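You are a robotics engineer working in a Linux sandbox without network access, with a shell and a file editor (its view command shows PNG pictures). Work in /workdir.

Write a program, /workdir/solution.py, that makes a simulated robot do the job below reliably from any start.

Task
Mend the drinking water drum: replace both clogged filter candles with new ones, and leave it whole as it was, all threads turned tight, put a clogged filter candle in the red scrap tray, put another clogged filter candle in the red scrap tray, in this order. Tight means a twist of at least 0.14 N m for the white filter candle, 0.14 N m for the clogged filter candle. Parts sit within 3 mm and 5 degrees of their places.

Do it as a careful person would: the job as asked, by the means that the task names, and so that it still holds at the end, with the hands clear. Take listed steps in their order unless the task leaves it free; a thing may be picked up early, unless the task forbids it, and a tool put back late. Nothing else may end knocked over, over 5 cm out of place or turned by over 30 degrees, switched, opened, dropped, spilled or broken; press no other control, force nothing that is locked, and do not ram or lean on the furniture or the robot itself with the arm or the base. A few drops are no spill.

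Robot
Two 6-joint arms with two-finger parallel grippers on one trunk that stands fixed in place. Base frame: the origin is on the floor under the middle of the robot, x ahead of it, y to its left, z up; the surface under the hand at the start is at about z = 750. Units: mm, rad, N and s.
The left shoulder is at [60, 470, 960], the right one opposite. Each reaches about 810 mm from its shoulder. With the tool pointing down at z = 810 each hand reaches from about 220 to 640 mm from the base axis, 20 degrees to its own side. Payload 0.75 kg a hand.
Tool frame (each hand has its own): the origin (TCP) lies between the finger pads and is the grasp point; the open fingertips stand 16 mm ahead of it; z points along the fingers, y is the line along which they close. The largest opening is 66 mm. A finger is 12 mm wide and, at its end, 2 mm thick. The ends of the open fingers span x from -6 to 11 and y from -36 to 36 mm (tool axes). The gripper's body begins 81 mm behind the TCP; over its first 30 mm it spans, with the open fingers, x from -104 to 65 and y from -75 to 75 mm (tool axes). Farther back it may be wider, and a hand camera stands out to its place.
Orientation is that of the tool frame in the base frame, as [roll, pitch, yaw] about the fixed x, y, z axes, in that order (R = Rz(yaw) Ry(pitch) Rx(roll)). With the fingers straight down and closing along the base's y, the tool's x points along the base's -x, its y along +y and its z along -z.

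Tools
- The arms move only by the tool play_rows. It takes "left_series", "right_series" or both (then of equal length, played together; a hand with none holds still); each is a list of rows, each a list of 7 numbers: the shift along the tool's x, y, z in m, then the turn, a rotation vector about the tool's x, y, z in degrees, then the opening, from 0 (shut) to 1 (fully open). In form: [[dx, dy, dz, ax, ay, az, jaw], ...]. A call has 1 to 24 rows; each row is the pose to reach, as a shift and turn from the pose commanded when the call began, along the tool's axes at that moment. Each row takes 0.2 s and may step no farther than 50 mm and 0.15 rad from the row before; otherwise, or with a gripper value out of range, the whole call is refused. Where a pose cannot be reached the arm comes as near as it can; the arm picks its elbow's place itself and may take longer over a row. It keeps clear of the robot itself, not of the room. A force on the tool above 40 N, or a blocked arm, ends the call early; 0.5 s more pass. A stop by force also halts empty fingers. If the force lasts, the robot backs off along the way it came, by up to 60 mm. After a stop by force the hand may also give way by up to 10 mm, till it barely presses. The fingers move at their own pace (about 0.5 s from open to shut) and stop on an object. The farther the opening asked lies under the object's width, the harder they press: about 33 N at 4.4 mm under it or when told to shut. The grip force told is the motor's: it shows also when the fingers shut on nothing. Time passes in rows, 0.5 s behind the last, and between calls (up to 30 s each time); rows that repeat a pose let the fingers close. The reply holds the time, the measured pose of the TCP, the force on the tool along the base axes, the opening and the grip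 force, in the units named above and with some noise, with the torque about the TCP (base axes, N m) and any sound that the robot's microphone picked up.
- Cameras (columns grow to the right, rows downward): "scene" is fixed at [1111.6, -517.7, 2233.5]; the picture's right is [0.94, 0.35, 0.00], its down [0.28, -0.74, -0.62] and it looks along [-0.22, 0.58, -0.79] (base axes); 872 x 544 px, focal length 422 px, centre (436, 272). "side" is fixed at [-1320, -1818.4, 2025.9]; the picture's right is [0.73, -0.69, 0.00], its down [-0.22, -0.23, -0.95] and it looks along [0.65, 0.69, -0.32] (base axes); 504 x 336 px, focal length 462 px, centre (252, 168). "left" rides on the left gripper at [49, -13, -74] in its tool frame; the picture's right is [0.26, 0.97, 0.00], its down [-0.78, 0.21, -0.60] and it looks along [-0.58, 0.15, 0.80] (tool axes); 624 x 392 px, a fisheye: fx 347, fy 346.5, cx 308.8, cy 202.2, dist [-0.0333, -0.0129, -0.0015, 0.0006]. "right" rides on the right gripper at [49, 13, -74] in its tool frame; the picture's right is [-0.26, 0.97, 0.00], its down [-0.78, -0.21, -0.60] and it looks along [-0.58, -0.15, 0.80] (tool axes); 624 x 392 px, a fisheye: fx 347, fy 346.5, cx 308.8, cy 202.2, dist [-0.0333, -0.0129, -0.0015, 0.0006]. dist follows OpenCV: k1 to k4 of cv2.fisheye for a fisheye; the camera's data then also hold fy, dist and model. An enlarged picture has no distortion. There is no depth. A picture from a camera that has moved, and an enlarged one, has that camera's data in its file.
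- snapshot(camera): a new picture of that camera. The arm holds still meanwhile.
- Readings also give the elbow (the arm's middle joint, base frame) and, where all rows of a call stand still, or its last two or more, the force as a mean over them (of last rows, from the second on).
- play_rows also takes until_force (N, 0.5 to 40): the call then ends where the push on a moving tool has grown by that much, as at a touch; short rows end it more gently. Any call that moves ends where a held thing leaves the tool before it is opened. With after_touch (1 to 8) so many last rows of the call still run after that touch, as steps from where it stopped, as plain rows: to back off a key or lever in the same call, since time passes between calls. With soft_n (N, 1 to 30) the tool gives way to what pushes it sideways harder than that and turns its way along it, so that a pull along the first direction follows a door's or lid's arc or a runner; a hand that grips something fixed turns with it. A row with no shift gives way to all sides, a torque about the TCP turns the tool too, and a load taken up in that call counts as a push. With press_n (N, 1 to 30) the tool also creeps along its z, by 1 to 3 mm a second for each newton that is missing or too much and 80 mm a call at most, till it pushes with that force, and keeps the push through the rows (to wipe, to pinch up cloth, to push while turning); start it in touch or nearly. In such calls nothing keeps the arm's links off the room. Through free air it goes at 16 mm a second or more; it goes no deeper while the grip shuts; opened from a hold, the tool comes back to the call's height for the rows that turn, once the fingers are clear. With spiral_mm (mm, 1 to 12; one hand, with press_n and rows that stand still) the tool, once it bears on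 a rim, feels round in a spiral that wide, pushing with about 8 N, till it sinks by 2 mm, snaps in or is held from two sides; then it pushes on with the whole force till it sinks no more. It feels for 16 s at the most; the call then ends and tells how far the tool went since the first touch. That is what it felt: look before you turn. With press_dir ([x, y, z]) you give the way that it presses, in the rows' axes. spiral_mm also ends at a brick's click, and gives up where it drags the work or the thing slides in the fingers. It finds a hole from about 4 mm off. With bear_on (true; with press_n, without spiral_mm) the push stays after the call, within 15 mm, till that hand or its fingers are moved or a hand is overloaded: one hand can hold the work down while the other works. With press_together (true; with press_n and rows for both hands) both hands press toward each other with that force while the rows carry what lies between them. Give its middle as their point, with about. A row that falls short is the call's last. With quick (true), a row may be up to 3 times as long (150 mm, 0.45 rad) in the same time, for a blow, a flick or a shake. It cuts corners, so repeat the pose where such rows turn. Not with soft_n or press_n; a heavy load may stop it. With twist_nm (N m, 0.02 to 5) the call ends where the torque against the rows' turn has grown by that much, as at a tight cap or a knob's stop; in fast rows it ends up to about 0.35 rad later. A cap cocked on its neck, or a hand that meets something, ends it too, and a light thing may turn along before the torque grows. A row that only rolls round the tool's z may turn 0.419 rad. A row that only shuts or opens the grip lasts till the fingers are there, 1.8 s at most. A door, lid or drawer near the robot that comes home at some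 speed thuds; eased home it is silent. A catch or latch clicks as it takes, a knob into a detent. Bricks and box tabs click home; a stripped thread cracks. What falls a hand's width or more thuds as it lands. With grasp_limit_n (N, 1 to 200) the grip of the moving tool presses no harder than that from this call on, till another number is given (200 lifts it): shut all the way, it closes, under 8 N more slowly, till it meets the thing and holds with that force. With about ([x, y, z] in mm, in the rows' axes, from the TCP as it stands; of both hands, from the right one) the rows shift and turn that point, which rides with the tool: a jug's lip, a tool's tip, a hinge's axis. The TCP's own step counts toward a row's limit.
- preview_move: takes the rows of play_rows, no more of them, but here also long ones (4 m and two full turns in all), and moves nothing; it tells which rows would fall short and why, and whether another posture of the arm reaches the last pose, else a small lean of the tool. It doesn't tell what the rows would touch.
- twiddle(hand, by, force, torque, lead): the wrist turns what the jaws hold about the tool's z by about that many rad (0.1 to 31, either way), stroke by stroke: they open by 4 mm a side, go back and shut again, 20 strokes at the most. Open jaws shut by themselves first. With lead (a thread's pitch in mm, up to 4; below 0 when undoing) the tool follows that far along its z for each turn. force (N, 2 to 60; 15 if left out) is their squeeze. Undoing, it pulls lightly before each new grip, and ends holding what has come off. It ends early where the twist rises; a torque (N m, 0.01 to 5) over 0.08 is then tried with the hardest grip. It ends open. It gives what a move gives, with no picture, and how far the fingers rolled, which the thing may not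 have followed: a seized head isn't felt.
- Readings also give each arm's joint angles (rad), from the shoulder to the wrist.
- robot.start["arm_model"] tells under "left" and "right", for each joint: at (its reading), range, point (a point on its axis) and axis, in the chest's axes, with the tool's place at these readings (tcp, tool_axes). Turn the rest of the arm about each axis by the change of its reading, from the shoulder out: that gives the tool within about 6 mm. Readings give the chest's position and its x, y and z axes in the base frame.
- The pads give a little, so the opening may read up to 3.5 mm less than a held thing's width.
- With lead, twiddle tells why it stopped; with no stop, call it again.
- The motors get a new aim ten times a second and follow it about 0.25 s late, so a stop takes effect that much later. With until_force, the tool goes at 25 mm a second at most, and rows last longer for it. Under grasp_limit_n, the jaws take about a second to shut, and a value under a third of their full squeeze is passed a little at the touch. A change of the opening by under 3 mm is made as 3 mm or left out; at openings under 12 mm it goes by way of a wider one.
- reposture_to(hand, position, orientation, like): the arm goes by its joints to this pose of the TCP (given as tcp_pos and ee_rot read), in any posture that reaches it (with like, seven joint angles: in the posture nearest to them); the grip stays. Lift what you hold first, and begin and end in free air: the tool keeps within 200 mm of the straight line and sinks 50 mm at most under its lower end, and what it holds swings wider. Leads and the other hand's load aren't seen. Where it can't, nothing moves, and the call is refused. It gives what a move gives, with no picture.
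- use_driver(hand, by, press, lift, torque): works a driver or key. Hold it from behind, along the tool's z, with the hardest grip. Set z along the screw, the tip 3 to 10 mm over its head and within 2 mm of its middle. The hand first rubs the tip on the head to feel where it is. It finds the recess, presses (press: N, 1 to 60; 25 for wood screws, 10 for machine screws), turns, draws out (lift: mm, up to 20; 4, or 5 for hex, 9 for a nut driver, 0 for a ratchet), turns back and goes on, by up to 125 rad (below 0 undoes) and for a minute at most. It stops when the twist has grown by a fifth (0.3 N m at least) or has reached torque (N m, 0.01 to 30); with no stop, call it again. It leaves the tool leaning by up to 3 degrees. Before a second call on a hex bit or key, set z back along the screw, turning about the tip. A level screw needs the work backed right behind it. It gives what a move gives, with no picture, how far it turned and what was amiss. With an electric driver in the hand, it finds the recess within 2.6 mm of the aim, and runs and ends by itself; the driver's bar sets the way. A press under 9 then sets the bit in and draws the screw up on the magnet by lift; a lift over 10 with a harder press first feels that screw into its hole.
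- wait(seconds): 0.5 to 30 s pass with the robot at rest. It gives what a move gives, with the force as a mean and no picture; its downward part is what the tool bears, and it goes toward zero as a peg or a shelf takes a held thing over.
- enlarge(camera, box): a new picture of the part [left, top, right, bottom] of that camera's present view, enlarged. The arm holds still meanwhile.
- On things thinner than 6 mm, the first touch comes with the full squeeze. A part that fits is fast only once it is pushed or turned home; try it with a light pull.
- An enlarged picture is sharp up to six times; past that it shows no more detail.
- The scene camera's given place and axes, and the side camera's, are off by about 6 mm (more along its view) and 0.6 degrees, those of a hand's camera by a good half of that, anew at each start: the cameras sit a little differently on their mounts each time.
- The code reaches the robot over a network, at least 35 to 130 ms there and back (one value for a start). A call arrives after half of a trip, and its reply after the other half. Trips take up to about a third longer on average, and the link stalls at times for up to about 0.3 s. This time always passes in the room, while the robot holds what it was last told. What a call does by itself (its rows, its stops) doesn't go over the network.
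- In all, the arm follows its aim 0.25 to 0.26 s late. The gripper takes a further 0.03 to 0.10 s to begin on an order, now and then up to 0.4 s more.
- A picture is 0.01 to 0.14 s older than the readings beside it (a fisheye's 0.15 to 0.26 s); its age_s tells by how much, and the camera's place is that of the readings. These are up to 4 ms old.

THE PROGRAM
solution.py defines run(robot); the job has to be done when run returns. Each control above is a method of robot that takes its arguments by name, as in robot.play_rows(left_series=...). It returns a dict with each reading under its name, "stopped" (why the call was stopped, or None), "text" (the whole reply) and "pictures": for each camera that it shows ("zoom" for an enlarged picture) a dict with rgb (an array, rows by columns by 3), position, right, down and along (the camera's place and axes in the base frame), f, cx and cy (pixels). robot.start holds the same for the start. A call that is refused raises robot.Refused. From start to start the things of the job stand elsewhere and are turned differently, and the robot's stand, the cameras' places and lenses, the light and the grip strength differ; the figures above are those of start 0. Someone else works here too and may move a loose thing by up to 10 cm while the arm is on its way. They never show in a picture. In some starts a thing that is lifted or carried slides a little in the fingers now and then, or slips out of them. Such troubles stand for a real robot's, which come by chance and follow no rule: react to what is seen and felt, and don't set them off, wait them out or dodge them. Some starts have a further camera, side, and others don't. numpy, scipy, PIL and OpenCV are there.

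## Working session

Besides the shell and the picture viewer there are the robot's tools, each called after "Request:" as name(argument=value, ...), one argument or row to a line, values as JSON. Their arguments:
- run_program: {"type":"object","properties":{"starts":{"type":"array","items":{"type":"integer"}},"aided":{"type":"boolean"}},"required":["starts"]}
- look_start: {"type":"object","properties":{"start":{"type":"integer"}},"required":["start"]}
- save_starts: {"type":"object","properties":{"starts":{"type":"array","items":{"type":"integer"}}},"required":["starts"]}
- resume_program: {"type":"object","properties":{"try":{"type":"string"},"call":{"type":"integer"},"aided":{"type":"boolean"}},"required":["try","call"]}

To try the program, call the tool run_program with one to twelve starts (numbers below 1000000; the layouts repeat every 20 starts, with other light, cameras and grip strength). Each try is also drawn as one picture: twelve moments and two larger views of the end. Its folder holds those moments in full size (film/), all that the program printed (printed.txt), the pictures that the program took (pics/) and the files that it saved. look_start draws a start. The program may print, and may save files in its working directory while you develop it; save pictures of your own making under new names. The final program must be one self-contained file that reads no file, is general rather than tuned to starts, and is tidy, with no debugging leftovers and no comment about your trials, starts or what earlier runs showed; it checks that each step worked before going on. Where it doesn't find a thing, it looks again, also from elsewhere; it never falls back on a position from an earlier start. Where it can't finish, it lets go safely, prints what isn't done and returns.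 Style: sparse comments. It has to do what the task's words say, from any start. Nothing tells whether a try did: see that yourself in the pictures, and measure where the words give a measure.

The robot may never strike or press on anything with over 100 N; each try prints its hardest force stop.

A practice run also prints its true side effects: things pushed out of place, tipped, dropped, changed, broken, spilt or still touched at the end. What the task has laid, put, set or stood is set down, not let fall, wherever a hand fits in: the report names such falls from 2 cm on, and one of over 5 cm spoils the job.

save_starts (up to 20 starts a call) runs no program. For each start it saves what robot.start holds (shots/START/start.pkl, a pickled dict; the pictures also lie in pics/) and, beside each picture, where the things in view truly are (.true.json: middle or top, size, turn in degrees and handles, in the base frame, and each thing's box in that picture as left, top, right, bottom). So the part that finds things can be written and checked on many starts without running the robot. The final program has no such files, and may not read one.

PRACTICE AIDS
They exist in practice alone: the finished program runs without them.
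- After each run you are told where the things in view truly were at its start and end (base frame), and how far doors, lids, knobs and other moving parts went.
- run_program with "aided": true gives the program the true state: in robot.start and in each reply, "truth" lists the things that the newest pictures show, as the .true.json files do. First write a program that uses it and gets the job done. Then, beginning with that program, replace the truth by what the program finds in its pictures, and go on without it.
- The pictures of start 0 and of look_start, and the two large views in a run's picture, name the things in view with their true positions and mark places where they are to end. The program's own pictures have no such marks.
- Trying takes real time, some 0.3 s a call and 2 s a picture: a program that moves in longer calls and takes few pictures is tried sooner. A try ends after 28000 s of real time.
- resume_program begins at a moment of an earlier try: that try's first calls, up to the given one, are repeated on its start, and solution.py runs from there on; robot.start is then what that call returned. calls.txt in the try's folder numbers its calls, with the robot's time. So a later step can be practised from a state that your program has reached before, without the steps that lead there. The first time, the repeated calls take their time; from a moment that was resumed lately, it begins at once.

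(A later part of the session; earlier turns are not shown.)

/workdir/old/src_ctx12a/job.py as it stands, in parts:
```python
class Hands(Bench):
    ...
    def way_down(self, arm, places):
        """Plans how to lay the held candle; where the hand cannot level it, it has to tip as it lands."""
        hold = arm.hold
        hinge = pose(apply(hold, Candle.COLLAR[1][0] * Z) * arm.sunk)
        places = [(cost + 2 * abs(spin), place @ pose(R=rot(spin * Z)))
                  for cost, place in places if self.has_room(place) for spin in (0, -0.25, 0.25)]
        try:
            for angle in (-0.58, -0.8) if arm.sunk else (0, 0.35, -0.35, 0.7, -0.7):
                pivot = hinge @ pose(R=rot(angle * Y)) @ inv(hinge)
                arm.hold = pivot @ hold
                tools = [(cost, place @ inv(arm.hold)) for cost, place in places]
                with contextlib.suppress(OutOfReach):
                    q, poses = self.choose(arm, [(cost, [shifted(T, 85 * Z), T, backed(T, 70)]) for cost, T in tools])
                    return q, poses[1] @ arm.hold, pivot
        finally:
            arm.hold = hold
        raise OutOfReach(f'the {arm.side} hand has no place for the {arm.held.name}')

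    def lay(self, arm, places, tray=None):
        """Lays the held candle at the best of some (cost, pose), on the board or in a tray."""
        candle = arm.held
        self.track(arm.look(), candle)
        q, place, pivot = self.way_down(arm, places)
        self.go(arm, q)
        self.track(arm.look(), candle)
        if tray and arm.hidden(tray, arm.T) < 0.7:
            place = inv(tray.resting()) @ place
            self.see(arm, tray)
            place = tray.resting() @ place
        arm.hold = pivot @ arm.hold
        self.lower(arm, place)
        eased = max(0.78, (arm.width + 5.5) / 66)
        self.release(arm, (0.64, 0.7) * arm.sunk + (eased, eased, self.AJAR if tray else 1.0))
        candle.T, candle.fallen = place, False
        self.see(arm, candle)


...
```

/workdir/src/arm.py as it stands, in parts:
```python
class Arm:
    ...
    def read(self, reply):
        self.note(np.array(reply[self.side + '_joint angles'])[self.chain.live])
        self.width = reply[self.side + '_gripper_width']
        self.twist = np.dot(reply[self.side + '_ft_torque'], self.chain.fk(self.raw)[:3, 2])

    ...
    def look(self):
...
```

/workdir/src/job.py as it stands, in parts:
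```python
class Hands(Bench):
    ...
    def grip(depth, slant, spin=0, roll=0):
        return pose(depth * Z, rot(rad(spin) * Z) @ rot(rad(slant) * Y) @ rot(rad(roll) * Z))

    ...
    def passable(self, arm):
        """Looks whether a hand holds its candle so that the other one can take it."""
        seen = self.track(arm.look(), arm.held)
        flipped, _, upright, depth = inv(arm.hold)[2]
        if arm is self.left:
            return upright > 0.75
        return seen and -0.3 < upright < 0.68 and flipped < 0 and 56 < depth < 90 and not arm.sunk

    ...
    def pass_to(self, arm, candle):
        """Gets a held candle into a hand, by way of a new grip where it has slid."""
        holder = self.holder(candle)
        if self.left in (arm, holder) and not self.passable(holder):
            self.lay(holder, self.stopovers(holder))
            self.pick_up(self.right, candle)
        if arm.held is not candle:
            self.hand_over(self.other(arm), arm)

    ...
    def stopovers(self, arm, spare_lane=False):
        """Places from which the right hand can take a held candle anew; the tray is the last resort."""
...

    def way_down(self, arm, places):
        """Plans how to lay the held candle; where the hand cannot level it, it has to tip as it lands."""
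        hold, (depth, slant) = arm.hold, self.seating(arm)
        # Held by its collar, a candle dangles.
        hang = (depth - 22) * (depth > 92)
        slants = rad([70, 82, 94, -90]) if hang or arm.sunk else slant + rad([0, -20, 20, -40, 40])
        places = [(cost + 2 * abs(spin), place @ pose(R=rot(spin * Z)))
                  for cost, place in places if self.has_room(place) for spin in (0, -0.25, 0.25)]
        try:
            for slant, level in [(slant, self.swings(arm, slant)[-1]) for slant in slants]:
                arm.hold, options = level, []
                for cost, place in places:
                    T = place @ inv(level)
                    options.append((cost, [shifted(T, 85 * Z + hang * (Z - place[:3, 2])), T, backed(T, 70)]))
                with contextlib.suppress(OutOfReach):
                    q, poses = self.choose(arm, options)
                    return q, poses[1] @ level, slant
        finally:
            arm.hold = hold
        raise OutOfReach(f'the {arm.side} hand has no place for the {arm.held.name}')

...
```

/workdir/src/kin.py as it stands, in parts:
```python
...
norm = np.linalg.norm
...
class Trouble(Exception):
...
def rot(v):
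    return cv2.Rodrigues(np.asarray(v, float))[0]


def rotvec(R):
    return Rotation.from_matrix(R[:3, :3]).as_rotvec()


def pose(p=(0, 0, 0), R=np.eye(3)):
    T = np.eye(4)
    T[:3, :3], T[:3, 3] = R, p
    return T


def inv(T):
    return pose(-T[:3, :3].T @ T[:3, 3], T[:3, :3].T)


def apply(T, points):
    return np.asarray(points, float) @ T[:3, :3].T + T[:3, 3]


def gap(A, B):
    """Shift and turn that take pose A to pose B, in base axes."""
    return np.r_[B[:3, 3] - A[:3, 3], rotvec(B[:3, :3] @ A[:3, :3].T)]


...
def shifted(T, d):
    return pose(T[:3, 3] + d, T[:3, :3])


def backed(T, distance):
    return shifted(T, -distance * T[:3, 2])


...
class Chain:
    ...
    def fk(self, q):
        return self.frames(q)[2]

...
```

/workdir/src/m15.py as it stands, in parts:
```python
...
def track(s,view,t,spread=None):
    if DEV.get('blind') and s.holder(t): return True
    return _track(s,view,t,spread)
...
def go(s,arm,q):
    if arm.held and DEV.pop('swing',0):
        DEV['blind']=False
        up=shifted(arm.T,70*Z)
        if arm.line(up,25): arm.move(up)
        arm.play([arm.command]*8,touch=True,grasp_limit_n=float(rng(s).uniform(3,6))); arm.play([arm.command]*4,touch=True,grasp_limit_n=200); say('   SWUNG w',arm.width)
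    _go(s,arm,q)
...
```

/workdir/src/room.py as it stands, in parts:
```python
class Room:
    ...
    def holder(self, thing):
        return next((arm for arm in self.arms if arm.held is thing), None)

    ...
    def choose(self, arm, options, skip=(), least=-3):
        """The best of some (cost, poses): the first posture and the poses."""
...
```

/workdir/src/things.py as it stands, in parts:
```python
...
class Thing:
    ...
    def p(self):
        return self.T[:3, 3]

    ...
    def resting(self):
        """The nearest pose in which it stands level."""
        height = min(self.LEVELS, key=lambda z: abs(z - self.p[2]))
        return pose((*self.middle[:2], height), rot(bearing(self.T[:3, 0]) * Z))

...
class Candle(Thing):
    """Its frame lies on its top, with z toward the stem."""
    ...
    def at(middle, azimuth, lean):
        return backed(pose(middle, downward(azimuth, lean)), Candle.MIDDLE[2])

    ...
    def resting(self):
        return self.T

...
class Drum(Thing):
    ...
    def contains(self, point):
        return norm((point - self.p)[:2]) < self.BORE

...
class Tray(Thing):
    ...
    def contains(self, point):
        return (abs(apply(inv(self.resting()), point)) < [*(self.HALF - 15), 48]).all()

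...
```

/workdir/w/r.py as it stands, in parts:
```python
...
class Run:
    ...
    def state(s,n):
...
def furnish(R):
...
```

```bash
cd /workdir && cp old/src_ctx12a/job.py src/job.py && python3 - <<'E'
def edit(p,pairs):
    s=open(p).read()
    for old,new in pairs:
        assert s.count(old)==1,old
        s=s.replace(old,new)
    open(p,'w').write(s)
edit('src/job.py',[
("""    def way_down(self, arm, places):
""","""    def way_down(self, arm, places, heights):
"""),
("""            for angle in (-0.58, -0.8) if arm.sunk else (0, 0.35, -0.35, 0.7, -0.7):
                pivot = hinge @ pose(R=rot(angle * Y)) @ inv(hinge)
                arm.hold = pivot @ hold
                tools = [(cost, place @ inv(arm.hold)) for cost, place in places]
                with contextlib.suppress(OutOfReach):
                    q, poses = self.choose(arm, [(cost, [shifted(T, 85 * Z), T, backed(T, 70)]) for cost, T in tools])
                    return q, poses[1] @ arm.hold, pivot
""","""            for angle in (-0.58, -0.8) * arm.sunk + (0, 0.35, -0.35, 0.7, -0.7, 1, -1, 1.3, -1.3):
                pivot = hinge @ pose(R=rot(angle * Y)) @ inv(hinge)
                arm.hold = pivot @ hold
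                tools = [(cost, place @ inv(arm.hold)) for cost, place in places]
                options = [(cost + 3 * k, [shifted(T, (height + 40 * (abs(angle) > 0.9)) * Z), T, backed(T, 70)])
                           for cost, T in tools for k, height in enumerate(heights)]
                with contextlib.suppress(OutOfReach):
                    q, poses = self.choose(arm, options)
                    return q, poses[1] @ arm.hold, pivot
"""),
("""        q, place, pivot = self.way_down(arm, places)
        self.go(arm, q)
        self.track(arm.look(), candle)
""","""        q, place, pivot = self.way_down(arm, places, (150, 85) if tray else (85,))
        self.go(arm, q)
        hold = arm.hold
        self.track(arm.look(), candle)
        if norm(gap(hold, arm.hold) * [1, 1, 1, 0, 0, 0]) > 25:
            raise Trouble(f'the {candle.name} has slid in the fingers')
"""),
("""        holder = self.holder(candle)
        if self.left in (arm, holder) and not self.passable(holder):
""","""        holder = self.holder(candle)
        dangles = inv(holder.hold)[2, 3] > 92 and abs(holder.hold[2, 2]) > 0.6
        if dangles or self.left in (arm, holder) and not self.passable(holder):
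"""),
])
E
sed -i 's/norm(gap(hold, arm.hold) \* \[1, 1, 1, 0, 0, 0\]) > 25/norm(gap(hold, arm.hold)[:3]) > 25/' src/job.py
cd w && cat > t103.py <<'E'
# coverage: right hand holds a dangling candle; can it lay it at a stopover?
from r import *
for name in sys.argv[1:]:
    R=Run(name); J=furnish(R); J.park=lambda arm:None
    n=[e['n'] for e in R.LOG if 'scrap' in e['who'] and e['arms']['right']['held']=='clogged1'][0]
    R.state(n); arm=J.right; c=arm.held; out=[]; J.left.raw=J.PARKED; t=time.time()
    normal=arm.hold; st=J.stopovers(arm)
    for s in (130,154,178):
        arm.hold=inv(J.grip(106,s)); arm.width=48
        try:
            q,place,pivot=J.way_down(arm,st,(85,)); out.append(f"s{s}: piv{np.degrees(rotvec(pivot)[1]):+.0f} {'TRAY' if J.tray.contains(apply(place,60*Z)) else apply(inv(J.board)@place,60*Z)[:2].round()}")
        except OutOfReach: out.append(f's{s}: XX')
    arm.hold=normal; tray=J.tray
    spots=itertools.product((-4,4),(-51,-43,-35,0,35,43,51),(0,np.pi),(0,-0.2,0.2))
    q,place,pivot=J.way_down(arm,[(abs(abs(y)-43)/12+abs(turn),tray.resting()@Candle.at((x,y,tray.FLOOR+25),end+turn,np.pi/2)) for x,y,end,turn in spots],(150,85))
    print(name,J.drum.p[:2].round(),out,'tray start z',arm.chain.fk(q)[2,3].round(),apply(inv(tray.T)@place,60*Z).round(),round(time.time()-t),'s',flush=True)
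    del R
E
ls ../runs | grep "^028\|^026" | tr '\n' ' '; (timeout 400 python3 t103.py 030_start124 030_start125 030_start130 030_start133 > a.txt 2>&1 & timeout 400 python3 t103.py 030_start132 030_start127 030_start135 029_start2 > b.txt 2>&1; wait); cat a.txt b.txt
```

```text
026_start100 026_start101 026_start102 026_start103 026_start104 026_start105 026_start106 026_start107 026_start108 026_start109 026_start110 026_start111 028_start112 028_start113 028_start114 028_start115 028_start116 028_start117 028_start118 028_start119 028_start120 028_start121 028_start122 028_start123 030_start124 [413. 265.] ['s130: piv+0 TRAY', 's154: piv+20 TRAY', 's178: piv+40 TRAY'] tray start z 938.0 [-4. 43. 30.] 20 s
030_start125 [460. 352.] ['s130: piv+20 TRAY', 's154: piv+40 TRAY', 's178: piv+57 TRAY'] tray start z 937.0 [ 4. 43. 30.] 10 s
030_start130 [515. 160.] ['s130: piv+0 [  5. 155.]', 's154: piv+20 [  5. 155.]', 's178: piv+40 [  5. 155.]'] tray start z 937.0 [-4. 43. 32.] 17 s
030_start133 [409. 160.] ['s130: piv+0 [  5. 155.]', 's154: piv+20 [  5. 155.]', 's178: piv+40 [  5. 155.]'] tray start z 937.0 [-4. 43. 31.] 32 s
030_start132 [509. 305.] ['s130: piv+20 TRAY', 's154: piv+40 TRAY', 's178: piv+57 TRAY'] tray start z 938.0 [  4. -43.  31.] 11 s
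030_start127 [428. 348.] ['s130: piv+0 TRAY', 's154: piv+20 TRAY', 's178: piv+40 TRAY'] tray start z 938.0 [ 4. 43. 29.] 11 s
030_start135 [462. 161.] ['s130: piv+0 [  5. 170.]', 's154: piv+20 [  5. 170.]', 's178: piv+40 [  5. 170.]'] tray start z 938.0 [ 4. 43. 31.] 26 s
029_start2 [503. 246.] ['s130: piv+0 TRAY', 's154: piv+20 TRAY', 's178: piv+40 [-10. 155.]'] tray start z 936.0 [ -4. -43.  30.] 10 s
```

```bash
cd /workdir && cat build.sh && diff -r old/src_ctx12a src
```

```text
#!/bin/bash
cd /workdir/src; cat kin.py things.py vision.py arm.py room.py survey.py job.py main.py > ../solution.py
if [ "$1" != final ]; then cat dev.py $( [ -n "$1" ] && echo $1.py ) >> ../solution.py; fi
diff -r old/src_ctx12a/job.py src/job.py
189c189,190
<         if self.left in (arm, holder) and not self.passable(holder):
---
>         dangles = inv(holder.hold)[2, 3] > 92 and abs(holder.hold[2, 2]) > 0.6
>         if dangles or self.left in (arm, holder) and not self.passable(holder):
224c225
<     def way_down(self, arm, places):
---
>     def way_down(self, arm, places, heights):
231c232
<             for angle in (-0.58, -0.8) if arm.sunk else (0, 0.35, -0.35, 0.7, -0.7):
---
>             for angle in (-0.58, -0.8) * arm.sunk + (0, 0.35, -0.35, 0.7, -0.7, 1, -1, 1.3, -1.3):
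234a236,237
>                 options = [(cost + 3 * k, [shifted(T, (height + 40 * (abs(angle) > 0.9)) * Z), T, backed(T, 70)])
>                            for cost, T in tools for k, height in enumerate(heights)]
236c239
<                     q, poses = self.choose(arm, [(cost, [shifted(T, 85 * Z), T, backed(T, 70)]) for cost, T in tools])
---
>                     q, poses = self.choose(arm, options)
246c249
<         q, place, pivot = self.way_down(arm, places)
---
>         q, place, pivot = self.way_down(arm, places, (150, 85) if tray else (85,))
247a251
>         hold = arm.hold
248a253,254
>         if norm(gap(hold, arm.hold)[:3]) > 25:
>             raise Trouble(f'the {candle.name} has slid in the fingers')
Only in src: m15.py
diff -r old/src_ctx12a/survey.py src/survey.py
69c69
<             slides = itertools.product(range(-40, 65, 8), range(-24, 25, 8), rad(range(-48, 49, 8)))
---
>             slides = itertools.product(range(-45, 64, 9), range(-18, 19, 9), rad(range(-135, 136, 9)))
diff -r old/src_ctx12a/things.py src/things.py
171c171
<         return self.has_colour(fit.view, fit.T) and fit.share(BLUE) > 0.3
---
>         return (fit.view.arm.held is self or self.has_colour(fit.view, fit.T)) and fit.share(BLUE) > 0.3
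```

```bash
cd /workdir && wc -l src/*.py && cat src/job.py
```

```text
   233 src/arm.py
    81 src/dev.py
   680 src/job.py
   140 src/kin.py
    17 src/m10.py
    14 src/m11.py
    40 src/m12.py
    24 src/m13.py
    51 src/m14.py
    43 src/m15.py
   104 src/m7.py
    21 src/m8.py
    12 src/m9.py
    21 src/main.py
   132 src/room.py
   174 src/survey.py
   265 src/things.py
   183 src/vision.py
  2235 total


class Hands(Bench):
    """Taking, passing and laying down. The left hand takes a candle by its top, the right one by its side."""

    AJAR = 0.87
    TOP = pose(23 * Z)

    @staticmethod
    def grip(depth, slant, spin=0, roll=0):
        return pose(depth * Z, rot(rad(spin) * Z) @ rot(rad(slant) * Y) @ rot(rad(roll) * Z))

    @staticmethod
    def approach(grasp, far=75, near=45):
        return [backed(grasp, far), backed(grasp, near), grasp]

    def close_on(self, arm, thing, q, poses):
        """Closes in on a thing with a look from each of two poses, and shuts the fingers at the third."""
        far, near, grasp = (inv(thing.T) @ T for T in poses[:3])
        if arm.jaw < 1:
            arm.grip(1.0)
        self.go(arm, q)
        self.see(arm, thing)
        if norm(gap(poses[2], thing.T @ grasp) * [1, 1, 1, 120, 120, 120]) > 32:
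            raise Trouble(f'the {thing.name} has moved')
        if norm(gap(arm.T, thing.T @ far)[:3]) > 12:
            arm.move(thing.T @ far)
        for _ in range(3):
            if norm(gap(arm.T, thing.T @ near)[:3]) < 4.5:
                break
            arm.move(thing.T @ near, step=15, within=3)
            self.see(arm, thing)
        arm.move(thing.T @ grasp, step=10, within=1.5)
        arm.grip(0.0)
        if abs(arm.width - thing.GRIP) > 5:
            raise Trouble(f'the {arm.side} hand has no proper grip')

    def hold(self, arm, thing):
        if isinstance(thing, Candle):
            toward = thing.T[:3, :2].T @ (arm.T[:3, 0] + arm.T[:3, 2])
            thing.T = thing.T @ pose(R=rot(bearing(toward) * Z))
        arm.held, arm.hold, arm.sunk = thing, inv(arm.T) @ thing.T, False

    def release(self, arm, jaws=(AJAR,), distance=70):
        """Opens the fingers, by stages if need be, and draws them back."""
        arm.press(0)
        self.placed()
        arm.held = None
        for jaw in jaws:
            arm.grip(max(jaw, arm.jaw))
        ways = (backed(arm.T, d) for d in np.linspace(distance, 42, 3))
        clear = [T for T in ways if arm.chain.stretch(T) > 3 and arm.line(T, 25)]
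        if clear:
            arm.move(clear[0], step=10)

    def lower(self, arm, place, within=2.5):
        arm.move(shifted(place @ inv(arm.hold), 14 * Z), step=15, within=within)
        arm.move(shifted(place @ inv(arm.hold), -4 * Z), step=4, touch=True)

    def pick_up(self, arm, candle):
        """Takes a candle by its side."""
        slants, options = ((0, 72), (0.3, 84), (0.4, 66), (0.8, 60)), []
        for spin, (cost, slant) in itertools.product(range(0, 360, 8), slants):
            grasp = candle.T @ self.grip(72 if candle.new else 68, slant, spin)
            if abs(grasp[2, 1]) < 0.55 and grasp[2, 2] < 0.1:
                options.append((cost + 3 * abs(grasp[2, 1]), self.approach(grasp) + [shifted(grasp, 60 * Z)]))
        self.close_on(arm, candle, *self.choose(arm, options, [candle]))
        self.hold(arm, candle)
        low = candle.middle[2]
        arm.move(shifted(arm.T, 60 * Z), step=10, within=15)
        self.track(arm.look(), candle)
        if candle.middle[2] < low + 6:
            self.release(arm)
            raise Trouble(f'the {candle.name} has not come along')
        if candle.middle[2] < low + 35:
            arm.move(shifted(arm.T, 35 * Z), step=10)

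    def tight_grips(self, arm, candle):
        """Grips on a candle that leave the hand the most room: (cost, poses) with the way down and up again."""
        drum, hand = self.drum, arm.shape(self.AJAR)
        inside = drum.contains(candle.middle)
        lift = (150 if inside else 60) * Z

        def way(grip):
            grasp = backed(candle.T @ self.grip(*grip), 9 * (grip[1] > 50))
            near = backed(grasp, 34)
            return [shifted(near, 0.65 * lift), shifted(near, 30 * Z), near, grasp, shifted(grasp, lift)]

        def room(poses):
            points = np.vstack([apply(T, hand) for T in poses[2:4]])
            if inside:
                return drum.distance(apply(inv(drum.T), points), wall=400).min()
            return self.distances(points, [candle]).min()

        def cost(grip):
            poses = way(grip)
            slope = 1 + poses[0][2, 2]
            if slope > 0.3 or arm.chain.stretch(poses[-1]) < 8 or arm.solve(poses[0], 0.1) is None:
                return np.inf
            depth, slant, _, roll = grip
            awkward = abs(depth - 62) * (slant > 50) / 25 + abs(np.sin(rad(roll))) * 8 + 4 * slope
            return awkward + 0.6 * max(10 - room(poses), 0)

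        # The bounds of depth, slant, spin and roll: by the side either way round, and by the top.
        kinds = [((22, 55, -200, roll - 12), (94, 125, 200, roll + 12)) for roll in (0, 180)]
        kinds += [((23, -33, -200, 0), (23, 33, 200, 0))] * (arm is self.left)
        options = [(cost(grip), way(grip)) for kind in kinds for grip in search(cost, *kind, self.dice)]
        # Rather than squeeze past the drum's other candle, that one is taken out.
        least = 3 * self.failures if inside and drum.parts() and self.failures < 6 else -10
        return [(total, poses) for total, poses in options if total < 12 and room(poses) > least]

    def fish_out(self, arm, candle):
        """Takes a candle from a tight spot; the hand leaves straight up, with it or without."""
        q, (_, above, near, grasp, out) = self.choose(arm, self.tight_grips(arm, candle), self.things + self.furniture)
        spot, shift = apply(inv(candle.T), grasp[:3, 3]), np.zeros(3)
        arm.grip(self.AJAR)
        self.go(arm, q)
        try:
            arm.move(above, step=12, within=4)
            self.see(arm, candle)
            off = apply(candle.T, spot) - grasp[:3, 3]
            if norm(off) > 10:
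                raise Trouble(f'the {candle.name} has moved')
            shift = off
            for T in (near, grasp):
                arm.move(shifted(T, shift), step=10, within=3)
            arm.grip(0.0)
            if not candle.GRIP - 5 < arm.width < 2 * candle.COLLAR[0][1] + 2:
                raise Trouble(f'the {arm.side} hand has no proper grip')
            self.hold(arm, candle)
        finally:
            if not arm.held:
                candle.lost = True
                arm.grip(self.AJAR)
            arm.move(shifted(out, shift), step=8, within=15)

    def passable(self, arm):
        """Looks whether a hand holds its candle so that the other one can take it."""
        seen = self.track(arm.look(), arm.held)
        flipped, _, upright, depth = inv(arm.hold)[2]
        if arm is self.left:
            return upright > 0.75
        return seen and -0.3 < upright < 0.68 and flipped < 0 and 56 < depth < 90 and not arm.sunk

    def hand_over(self, giver, taker):
        candle, best = giver.held, (np.inf, None, None)
        if taker is self.left:
            grips = [(abs(lean) / 3, self.grip(23, lean)) for lean in (0, -5, 5, -10, 10)]
        else:
            grips = [((slant + depth - 128) / 4, self.grip(depth, slant))
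                     for slant, depth in itertools.product((60, 68, 84, 100), (68, 76))]
        places = itertools.product((110, 150, 200), (15, 55), (170, 210, 250, 290), (30, 45), (-60, -85))
        for z, x, y, lean, azimuth in places:
            T = Candle.at(apply(self.board, (x, y, z)), rad(azimuth), rad(lean))
            offered, cost = T @ inv(giver.hold), z / 80 + self.whim()
            if cost < best[0]:
                extra, q = self.rate(giver, [offered, backed(offered, 70)], [taker])
                cost += extra
            if cost < best[0]:
                cost += self.rate(taker, self.approach(T @ grips[0][1]), [giver])[0]
                best = min(best, (cost, q, offered), key=lambda b: b[0])
        if best[1] is None:
            raise OutOfReach('the hands cannot meet')
        self.park(taker)
        self.go(giver, best[1])
        giver.press(0)
        if not self.passable(giver):
            raise Trouble(f'the {candle.name} has slid in the fingers')
        options = [(cost, self.approach(candle.T @ grip)) for cost, grip in grips]
        self.close_on(taker, candle, *self.choose(taker, options, [candle], least=-11))
        self.placed()
        self.hold(taker, candle)
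        giver.held = None
        self.release(giver)
        self.park(giver)

    def take(self, candle):
        """Picks a loose candle up with either hand; tells whether one of them could."""
        ways = [self.fish_out] if self.drum.contains(candle.middle) else [self.pick_up, self.fish_out]
        for way, arm in itertools.product(ways, (self.right, self.left)):
            with contextlib.suppress(OutOfReach):
                way(arm, candle)
                return True
        return False

    def pass_to(self, arm, candle):
        """Gets a held candle into a hand, by way of a new grip where it has slid."""
        holder = self.holder(candle)
        dangles = inv(holder.hold)[2, 3] > 92 and abs(holder.hold[2, 2]) > 0.6
        if dangles or self.left in (arm, holder) and not self.passable(holder):
            self.lay(holder, self.stopovers(holder))
            self.pick_up(self.right, candle)
        if arm.held is not candle:
            self.hand_over(self.other(arm), arm)

    def lane(self):
        """Places for a lying candle between tray and drum, with their costs; the first leaves room for a second."""
        taken = any(c in self.things and not self.holder(c) and not self.drum.contains(c.middle) for c in self.clogged)
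        places = []
        for x, y, turn in itertools.product(range(-5, 151, 15), range(150, 321, 15), (0, -0.35, -0.7, 0.35)):
            p = apply(self.board, (x, y, 25))
            cost = norm((x - 80, y - 190)) / 50 if taken else norm((x - 70, y - 300)) / 25 + max(245 - y, 0) / 6
            cost += max(80 - self.tray.distance(apply(inv(self.tray.T), [p]))[0], 0) / 8
            places.append((cost + abs(turn), Candle.at(p, self.right.azimuth(p) + turn, np.pi / 2)))
        return places

    def stopovers(self, arm, spare_lane=False):
        """Places from which the right hand can take a held candle anew; the tray is the last resort."""
        candle, arm.held, places = arm.held, None, []
        for x, y, turn in itertools.product(range(-10, 351, 15), range(-85, 351, 15), np.linspace(-1.4, 1.4, 9)):
            p = apply(self.board, (x, y, 25))
            in_tray = self.tray.contains(p)
            place = Candle.at(p + in_tray * self.tray.FLOOR * Z, self.right.azimuth(p) + turn, np.pi / 2)
            grasp = place @ self.grip(70, 66)
            if self.right.chain.stretch(grasp) > 6 and self.has_room(place, [candle]):
                cost = self.rate(self.right, [grasp], [candle, self.left])[0]
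                cost += norm((x - 80, y - 240)) / 150 + max(30 - x, 0) / 20 + abs(turn) + 4.5 * in_tray
                places.append((cost + 8 * (spare_lane and norm((x - 50, y - 190)) < 100), place))
        arm.held = candle
        return [(cost, place) for cost, place in places if cost < np.inf]

    def has_room(self, place, skip=()):
        return np.min(self.distances(apply(place, Candle.BALLS[:, :3]), skip) - Candle.BALLS[:, 3]) > 8

    def way_down(self, arm, places, heights):
        """Plans how to lay the held candle; where the hand cannot level it, it has to tip as it lands."""
        hold = arm.hold
        hinge = pose(apply(hold, Candle.COLLAR[1][0] * Z) * arm.sunk)
        places = [(cost + 2 * abs(spin), place @ pose(R=rot(spin * Z)))
                  for cost, place in places if self.has_room(place) for spin in (0, -0.25, 0.25)]
        try:
            for angle in (-0.58, -0.8) * arm.sunk + (0, 0.35, -0.35, 0.7, -0.7, 1, -1, 1.3, -1.3):
                pivot = hinge @ pose(R=rot(angle * Y)) @ inv(hinge)
                arm.hold = pivot @ hold
                tools = [(cost, place @ inv(arm.hold)) for cost, place in places]
                options = [(cost + 3 * k, [shifted(T, (height + 40 * (abs(angle) > 0.9)) * Z), T, backed(T, 70)])
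                           for cost, T in tools for k, height in enumerate(heights)]
                with contextlib.suppress(OutOfReach):
                    q, poses = self.choose(arm, options)
                    return q, poses[1] @ arm.hold, pivot
        finally:
            arm.hold = hold
        raise OutOfReach(f'the {arm.side} hand has no place for the {arm.held.name}')

    def lay(self, arm, places, tray=None):
        """Lays the held candle at the best of some (cost, pose), on the board or in a tray."""
        candle = arm.held
        self.track(arm.look(), candle)
        q, place, pivot = self.way_down(arm, places, (150, 85) if tray else (85,))
        self.go(arm, q)
        hold = arm.hold
        self.track(arm.look(), candle)
        if norm(gap(hold, arm.hold)[:3]) > 25:
            raise Trouble(f'the {candle.name} has slid in the fingers')
        if tray and arm.hidden(tray, arm.T) < 0.7:
            place = inv(tray.resting()) @ place
            self.see(arm, tray)
            place = tray.resting() @ place
        arm.hold = pivot @ arm.hold
        self.lower(arm, place)
        eased = max(0.78, (arm.width + 5.5) / 66)
        self.release(arm, (0.64, 0.7) * arm.sunk + (eased, eased, self.AJAR if tray else 1.0))
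        candle.T, candle.fallen = place, False
        self.see(arm, candle)


class Job(Hands):
    ROLL, TIGHT = 2.95, 0.39
    TURNED = loose(5, 0.5, 1.5, 6)

    def __init__(self, robot):
        super().__init__(robot)
        self.closed, self.home = None, None

    def carry_lid(self, places):
        """Takes the lid by its knob, brings it over the best of some (cost, pose), and returns that pose."""
        arm, lid, options = self.left, self.lid, []

        def high(T, grip):
            return shifted(T, (BOARD + self.drum.HEIGHT + 32 - T[2, 3]) * Z) @ grip

        if arm.held:
            self.placed()
            grips = [(0, inv(arm.hold))]
        else:
            lid.T, grips = lid.resting(), []
            knob = apply(lid.T, 37 * Z)
            for lean, swing in itertools.product((16, 24, 32, 40), (0, -0.25, 0.25)):
                grasp = backed(pose(knob, downward(arm.azimuth(knob) + swing, rad(lean))), 9)
                grips.append((abs(lean - 24) / 20 + abs(swing), inv(lid.T) @ grasp))
        for (cost, place), (extra, grip) in itertools.product(places, grips):
            taking = [] if arm.held else self.approach(lid.T @ grip, 75, 35)
            options.append((cost + extra, taking + [high(lid.T, grip), high(place, grip), place @ grip]))
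        q, poses = self.choose(arm, options, [lid])
        place = poses[-1] @ (arm.hold if arm.held else inv(poses[2]) @ lid.T)
< truncated lines 315-370 >
...seat in drum.parts() if candle.undone < candle.THREAD - 6]
        if not handles:
            return
        if arm.held:
            self.fetch(self.right, arm.held)
        drum.T = drum.resting()
        for (candle, seat), lean in itertools.product(handles, rad([0, 12, 24])):
            p = apply(drum.T @ seat, self.TOP[:3, 3])
            grasp = pose(p, downward(arm.azimuth(p), lean))
            if arm.chain.stretch(goal @ inv(drum.T) @ grasp) > 6:
                cost = 20 if candle.undone > 1 else 5 * (candle.new and not candle.undone)
                options.append((cost + 3 * lean, self.approach(grasp)))
        self.close_on(arm, drum, *self.choose(arm, options))
        candle = min(handles, key=lambda part: norm(gap(drum.T @ part[1], arm.T)[:2]))[0]
        candle.undone = max(candle.undone, 0.5 * candle.new)
        arm.move(goal @ inv(drum.resting()) @ arm.T, step=4, within=2.5)
        drum.T = goal
        self.release(arm)
        self.see(arm, drum, spread=self.TURNED)

    def bring_near(self, k):
        """Keeps the drum as near to its place as the reach for a socket, or for the empty far one, allows."""
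        arm, drum = self.left, self.drum
        if drum.lost or not drum.parts():
            self.find_drum()
        above = shifted(drum.seat(k if drum.candles[0] else 0) @ self.TOP, 45 * Z)
        lack = 18 - arm.chain.stretch(self.home @ above)
        goal = shifted(self.home, -1.05 * lack * (lack > 4) * heading(arm.azimuth(apply(self.home, above[:3, 3]))))
        if arm.chain.stretch(drum.resting() @ above) < 9 or self.astray(goal, 25, 0.28):
            self.slide(goal)

    def way_in(self, k, grip, heights, rolls):
        """Plans the way down to a socket by two heights, leaning about the candle's tip where the arm is short."""
        arm, drum, options = self.left, self.drum, []
        drum.T = drum.resting()
        tip = apply(drum.T @ drum.seat(k), Candle.LENGTH * Z)

        def tool(height, roll, lean=0.0):
            axes = downward(arm.azimuth(tip), lean, -roll - arm.offset[5])
            return backed(pose(tip + height * Z, axes), Candle.LENGTH) @ grip

        for roll in rolls:
            cost = sum(4 * arm.hidden(drum, tool(height, roll)) for height in heights)
            options += [(cost + 2 * lean, [tool(heights[0], roll, lean), tool(heights[1], roll), tool(0, roll)])
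                        for lean in rad([0, 6, 12, 18, 24])]
        return self.choose(arm, options)

    def grip_socket(self, k, way):
        """Grips a socket's candle with room for the wrist to roll one way; tells whether the grip is a new one."""
        arm, candle, height = self.left, self.drum.candles[k], 80
        if arm.jaw == 0:
            if way * arm.raw[5] < self.ROLL - 0.4:
                return False
            self.release(arm, distance=46)
            arm.roll(-way * self.ROLL)
            height = 44
        self.bring_near(k)
        try:
            self.close_on(arm, self.drum, *self.way_in(k, self.TOP, (height, 44), [-way * self.ROLL]))
        finally:
            if arm.width < 17 and candle.undone > candle.THREAD - 6:
                self.detach(k)
                candle.lost = candle.fallen = True
        return True

    def turn(self, k, angle, force=6, **options):
        """Unscrews a socket's candle by an angle, leaning on it; tells whether no twist stopped it."""
        arm, candle = self.left, self.drum.candles[k]
        way, goal = np.sign(angle), candle.undone + angle
        while way * (goal - candle.undone) > 0.08:
            self.grip_socket(k, way)
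            arm.press(force)
            before = arm.raw[5]
            ran = arm.roll(np.clip(arm.command[5] + goal - candle.undone, -self.ROLL, self.ROLL), touch=True, **options)
            candle.undone += arm.raw[5] - before
            if not ran or abs(arm.raw[5] - arm.command[5]) > 0.06:
                return False
        return True

    def loosen(self, k):
        """Breaks a thread's hold while leaning on it, so that the drum does not turn along."""
        arm, drum = self.left, self.drum
        self.grip_socket(k, 1)
        for force in (14, 22, 28):
            before, roll, undone = drum.T, arm.command[5], drum.candles[k].undone
            self.turn(k, 0.22, force, step=0.06)
            self.see(arm, drum, spread=self.TURNED)
            if abs(gap(before, drum.T)[5]) < 0.1:
                return self.turn(k, 1.3, force, step=0.15)
            arm.roll(roll, step=0.06, touch=True)
            drum.T, drum.candles[k].undone = before, undone
        raise Trouble('the drum turns along with the candle')

    def detach(self, k):
        candle = self.drum.candles[k]
        candle.T, candle.lost = self.drum.T @ self.drum.seat(k), False
        self.drum.candles[k] = None
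        self.things.append(candle)

    def attach(self, k, candle):
        self.left.held, self.drum.candles[k] = None, candle
        self.things.remove(candle)

    def gauge(self, k, candle):
        """How far a candle's tip is beside and above its seat."""
        tip = apply(inv(self.drum.T @ self.drum.seat(k)) @ candle.T, candle.LENGTH * Z)
        return norm(tip[:2]), candle.LENGTH - tip[2]

    def take_out(self, k):
        arm, drum, candle = self.left, self.drum, self.drum.candles[k]
        if not candle:
            return
        if candle.undone > candle.THREAD - 0.5:
            # A thread that has only just caught lets go only after it has been turned in a little.
            candle.undone = candle.THREAD
            self.grip_socket(k, 0.5)
        elif candle.undone < 1 or candle.new:
            self.loosen(k)
        if not self.turn(k, candle.THREAD - 1.2 - candle.undone):
            raise Trouble(f'the {candle.name} does not turn')
        self.turn(k, 3.8, step=0.15, twist_nm=0.32)
        self.detach(k)
        self.hold(arm, candle)
        low = arm.T
        arm.move(shifted(low, 20 * Z), step=5, touch=True)
        if not self.track(arm.look(), drum) or norm(gap(drum.T, drum.resting()) * [0, 0, 1, 120, 120, 0]) > 5:
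            arm.move(shifted(low, -2 * Z), step=5, touch=True)
            self.attach(k, candle)
            raise Trouble(f'the {candle.name} is not free of its thread')
        arm.move(self.way_in(k, inv(arm.hold), (155, 22), [arm.raw[5]])[1][0], step=15)

    def find_candle(self, candle):
        """Seeks a lost candle, which may have fallen back into a socket."""
        drum = self.drum
        self.track(self.seek(candle).view, drum)
        for k in (0, 1):
            if not drum.candles[k] and self.gauge(k, candle)[0] < 8 and candle.T[2, 2] < -0.995:
                self.attach(k, candle)
                candle.undone = candle.THREAD

    def fetch(self, arm, candle):
        """Gets a candle into a hand, wherever it is."""
        drum = self.drum
        for hand in self.arms:
            if hand.held not in (None, candle):
                self.lay_aside(hand.held)
        if candle.lost and candle not in drum.candles:
            self.find_candle(candle)
        if candle in drum.candles:
            self.take_out(drum.candles.index(candle))
        if self.holder(candle) or self.take(candle):
            self.pass_to(arm, candle)
        elif drum.contains(candle.middle) and drum.parts():
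            self.lay_aside(drum.parts()[0][0])
            candle.lost = True
            self.fetch(arm, candle)
        else:
            raise OutOfReach(f'neither hand can take the {candle.name}')

    def lay_aside(self, candle):
        if candle.lost or candle.fallen or self.holder(candle) or candle in self.drum.candles:
            self.fetch(self.right, candle)
            self.lay(self.right, self.stopovers(self.right, spare_lane=True) if candle.new else self.lane())

    def put_in(self, k):
        """Stands a new candle in a socket."""
        arm, drum, candle = self.left, self.drum, self.new[k]
        self.bring_near(k)
        self.fetch(arm, candle)
        if not self.track(arm.look(), candle) or arm.hold[2, 2] < 0.96:
            self.fetch(self.right, candle)
            self.fetch(arm, candle)
            self.see(arm, candle)
        q, poses = self.way_in(k, inv(arm.hold), (155, 22), np.linspace(-1, 2.6, 10))
        above, hover = (inv(drum.T) @ T @ arm.hold for T in poses[:2])
        self.go(arm, q)
        self.see(arm, drum, candle)
        arm.move(drum.T @ above @ inv(arm.hold), within=8)
        for _ in range(6):
            for within in (2.5, 1.0, 1.0, 1.0):
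                arm.move(drum.T @ hover @ inv(arm.hold), 12, within, point=apply(arm.hold, candle.LENGTH * Z))
                self.see(arm, drum, candle)
                if self.gauge(k, candle)[0] < 1.4:
                    break
            arm.move(shifted(drum.T @ hover @ inv(arm.hold), -19 * Z), step=4, touch=True)
            self.see(arm, drum, candle)
            beside, rise = self.gauge(k, candle)
            if beside < 3 and rise < 8.4:
                self.attach(k, candle)
                candle.undone = candle.THREAD
                if norm(apply(arm.hold, candle.LENGTH * Z)[:2]) > 4:
                    self.release(arm)
                return
        arm.move(poses[0], step=15)
        raise Trouble('the new candle does not find its socket')

    def snug(self, k):
        """Turns a candle on in small steps; tells whether the twist has come up to tight."""
        arm, drum, candle = self.left, self.drum, self.drum.candles[k]
        twists, pressing = [0], False
        while candle.undone > -4:
            if self.grip_socket(k, -1) or not pressing:
                arm.press(14)
                first = drum.T
            step = 0.04 if twists[-1] < 0.2 else 0.012 * (twists[-1] < self.TIGHT)
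            pressing = arm.roll(arm.command[5] - step, touch=True)
            candle.undone -= max(step, 0.01)
            twists.append(-arm.twist)
            if min(twists[-2:]) > self.TIGHT:
                return True
            if len(twists) % 16 == 0:
                self.see(arm, drum, spread=self.TURNED)
                if gap(first, drum.T)[5] < -0.12:
                    if np.median(twists[-5:]) < self.TIGHT - 0.08:
                        raise Trouble('the drum turns along with the candle')
                    return True
        return False

    def fit(self, k):
        """Puts a new candle in and screws it tight; one that does not go home comes out again."""
        arm, drum, candle = self.left, self.drum, self.new[k]
        if candle not in drum.candles:
            self.put_in(k)
        if candle.undone > 1:
            self.turn(k, 0.6 - candle.undone, twist_nm=0.2)
        tight = self.snug(k)
        arm.roll(arm.raw[5])
        self.release(arm)
        self.see(arm, drum, spread=self.TURNED)
        self.detach(k)
        seen = arm.look().track(candle, candle.T, candle.SPREAD)
        candle.T = seen.T
        home = self.gauge(k, candle)[1] < 3.5 if seen.sure else candle.undone < 3
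        self.attach(k, candle)
        if not (tight and home):
            self.take_out(k)
            raise Trouble('the new candle does not come tight on its seat')
        candle.undone = 0.0

    def lid_lean(self):
        """Looks which way the lid leans: toward its low side."""
        self.see(self.left, self.lid, spread=self.HELD)
        return self.lid.T[:3, 2] * (1, 1, 0)

    def close_drum(self):
        arm, lid, drum = self.left, self.lid, self.drum
        self.open_drum()
        self.find_drum()
        if self.astray(self.home, 30, 0.35):
            self.slide(self.home)
        for k, candle in enumerate(self.new):
            if candle.undone:
                self.fit(k)
        place = self.carry_lid([(0, drum.resting() @ self.closed)])
        for _ in range(6):
            self.lower(arm, place, within=0.8)
            lean = self.lid_lean()
            if norm(lean) < rad(1.2):
                break
            place = shifted(place, 1.8 * unit(lean))
        if norm(lean) < rad(3) and lid.p[2] < lid.LEVELS[1] + 6:
            self.release(arm)
        if arm.held or norm(self.lid_lean()) > rad(1.3) or lid.p[2] > lid.LEVELS[1] + 3:
            raise Trouble('the lid does not sit in the drum')
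        self.park(arm)

    def in_tray(self, candle):
        return self.tray.contains(candle.middle) and not self.holder(candle)

    def scrap(self, candle):
        tray = self.tray
        if tray.lost and self.right.held:
            self.lay_aside(self.right.held)
        if not self.right.held:
            self.seek(tray, distance=260)
        if candle.lost:
            self.seek(candle)
        if candle.fallen and self.in_tray(candle):
            with contextlib.suppress(OutOfReach):
                self.fetch(self.right, candle)
        if not self.in_tray(candle):
            self.fetch(self.right, candle)
            spots = itertools.product((-4, 4), (-51, -43, -35, 0, 35, 43, 51), (0, np.pi), (0, -0.2, 0.2))
            self.lay(self.right, [(abs(abs(y) - 43) / 12 + abs(turn),
                                   tray.resting() @ Candle.at((x, y, tray.FLOOR + 25), end + turn, np.pi / 2))
                                  for x, y, end, turn in spots], tray)
        if not self.in_tray(candle):
            raise Trouble('the clogged candle does not lie in the tray')

    def clear(self):
        for arm in self.arms:
            self.park(arm)

    def recover(self):
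        """Frees the empty hands, and takes the full ones off whatever they touch."""
        empty, full = ([arm for arm in self.arms if bool(arm.held) == loaded] for loaded in (False, True))
        for arm in empty + full + empty:
            arm.lag = arm.LAG.copy()
            with contextlib.suppress(Trouble):
                other = self.other(arm)
                if arm.held and other.distance(arm.balls(arm.q)[0], other.q, False).min() < 45:
                    arm.move(backed(arm.T, 45), step=8)
                elif arm.held:
                    arm.move(shifted(arm.T, 15 * Z), step=8)
                elif arm.jaw == 0 or self.gaps(arm, [arm.q]).min() < 15:
                    self.release(arm)

    def attempt(self, step, *arguments):
        for self.failures in range(10):
            try:
                step(*arguments)
                return True
            except Trouble as trouble:
                print(f'Trouble: {trouble}.')
                self.recover()
        return False

    def let_go(self):
        for arm in self.arms:
            if arm.held is self.lid:
                self.attempt(self.open_drum)
            elif arm.held:
                self.attempt(self.lay_aside, arm.held)
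        for arm in self.arms:
            with contextlib.suppress(Trouble):
                if arm.held:
                    centres, radii = arm.balls(arm.q)
                    arm.move(shifted(arm.T, (BOARD - np.min(centres[:, 2] - radii)) * Z), step=5, touch=True)
                    self.release(arm)
        self.attempt(self.clear)
```

```bash
cd /workdir && ./build.sh && cd w && time python3 fake.py 3 2>&1 | tail -15; cd .. && ./build.sh final && awk 'length>120' solution.py | wc -l && python3 -c "import ast;ast.parse(open('solution.py').read())" && grep -n "#" solution.py && cat src/main.py
```

```text
Done.
3 t 846 calls 541 {'new0': [0, np.float64(2.220446049250313e-16)], 'new1': [1, 0]} {'lid': [0.0, -0.0, 210.0], 'clogged0': [-3.0, -43.0, 25.0], 'clogged1': [4.0, 43.0, 25.0]}
0
595:    # Likely errors of the joints' zeros, of the camera's place and turn on the hand, and of the arm's stand.
597:    # How far each joint comes to rest from its command, after rising and after falling.
828:    # How a candle sits that has slid from the pads into the hollow of the fingers.
878:                # The robot stops where the readings, right or wrong, bring its hands together.
1017:        # A fit that only bears out the known place needs less support.
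1231:        # The bounds of depth, slant, spin and roll: by the side either way round, and by the top.
1235:        # Rather than squeeze past the drum's other candle, that one is taken out.
1591:            # A thread that has only just caught lets go only after it has been turned in a little.


def run(robot):
    job = Job(robot)
    steps = [('find the things', job.survey),
             ('take the lid off', job.open_drum),
             ('find the sockets', job.find_sockets)]
    for k, which in enumerate(('far', 'near')):
        steps += [(f'unscrew the {which} clogged candle', job.take_out, k),
                  ('lay it aside', job.lay_aside, job.clogged[k]),
                  (f'screw a new candle tight into the {which} socket', job.fit, k)]
    steps += [('put the lid back', job.close_drum),
              ('put a clogged candle in the tray', job.scrap, job.clogged[1]),
              ('put the other one in the tray', job.scrap, job.clogged[0]),
              ('take the hands clear', job.clear)]
    for k, (_, *step) in enumerate(steps):
        if not job.attempt(*step):
            job.let_go()
            print('Not done:', '; '.join(name for name, *_ in steps[k:]))
            return
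    print('Done.')
real	0m59.129s
user	0m59.085s
sys	0m1.219s
```

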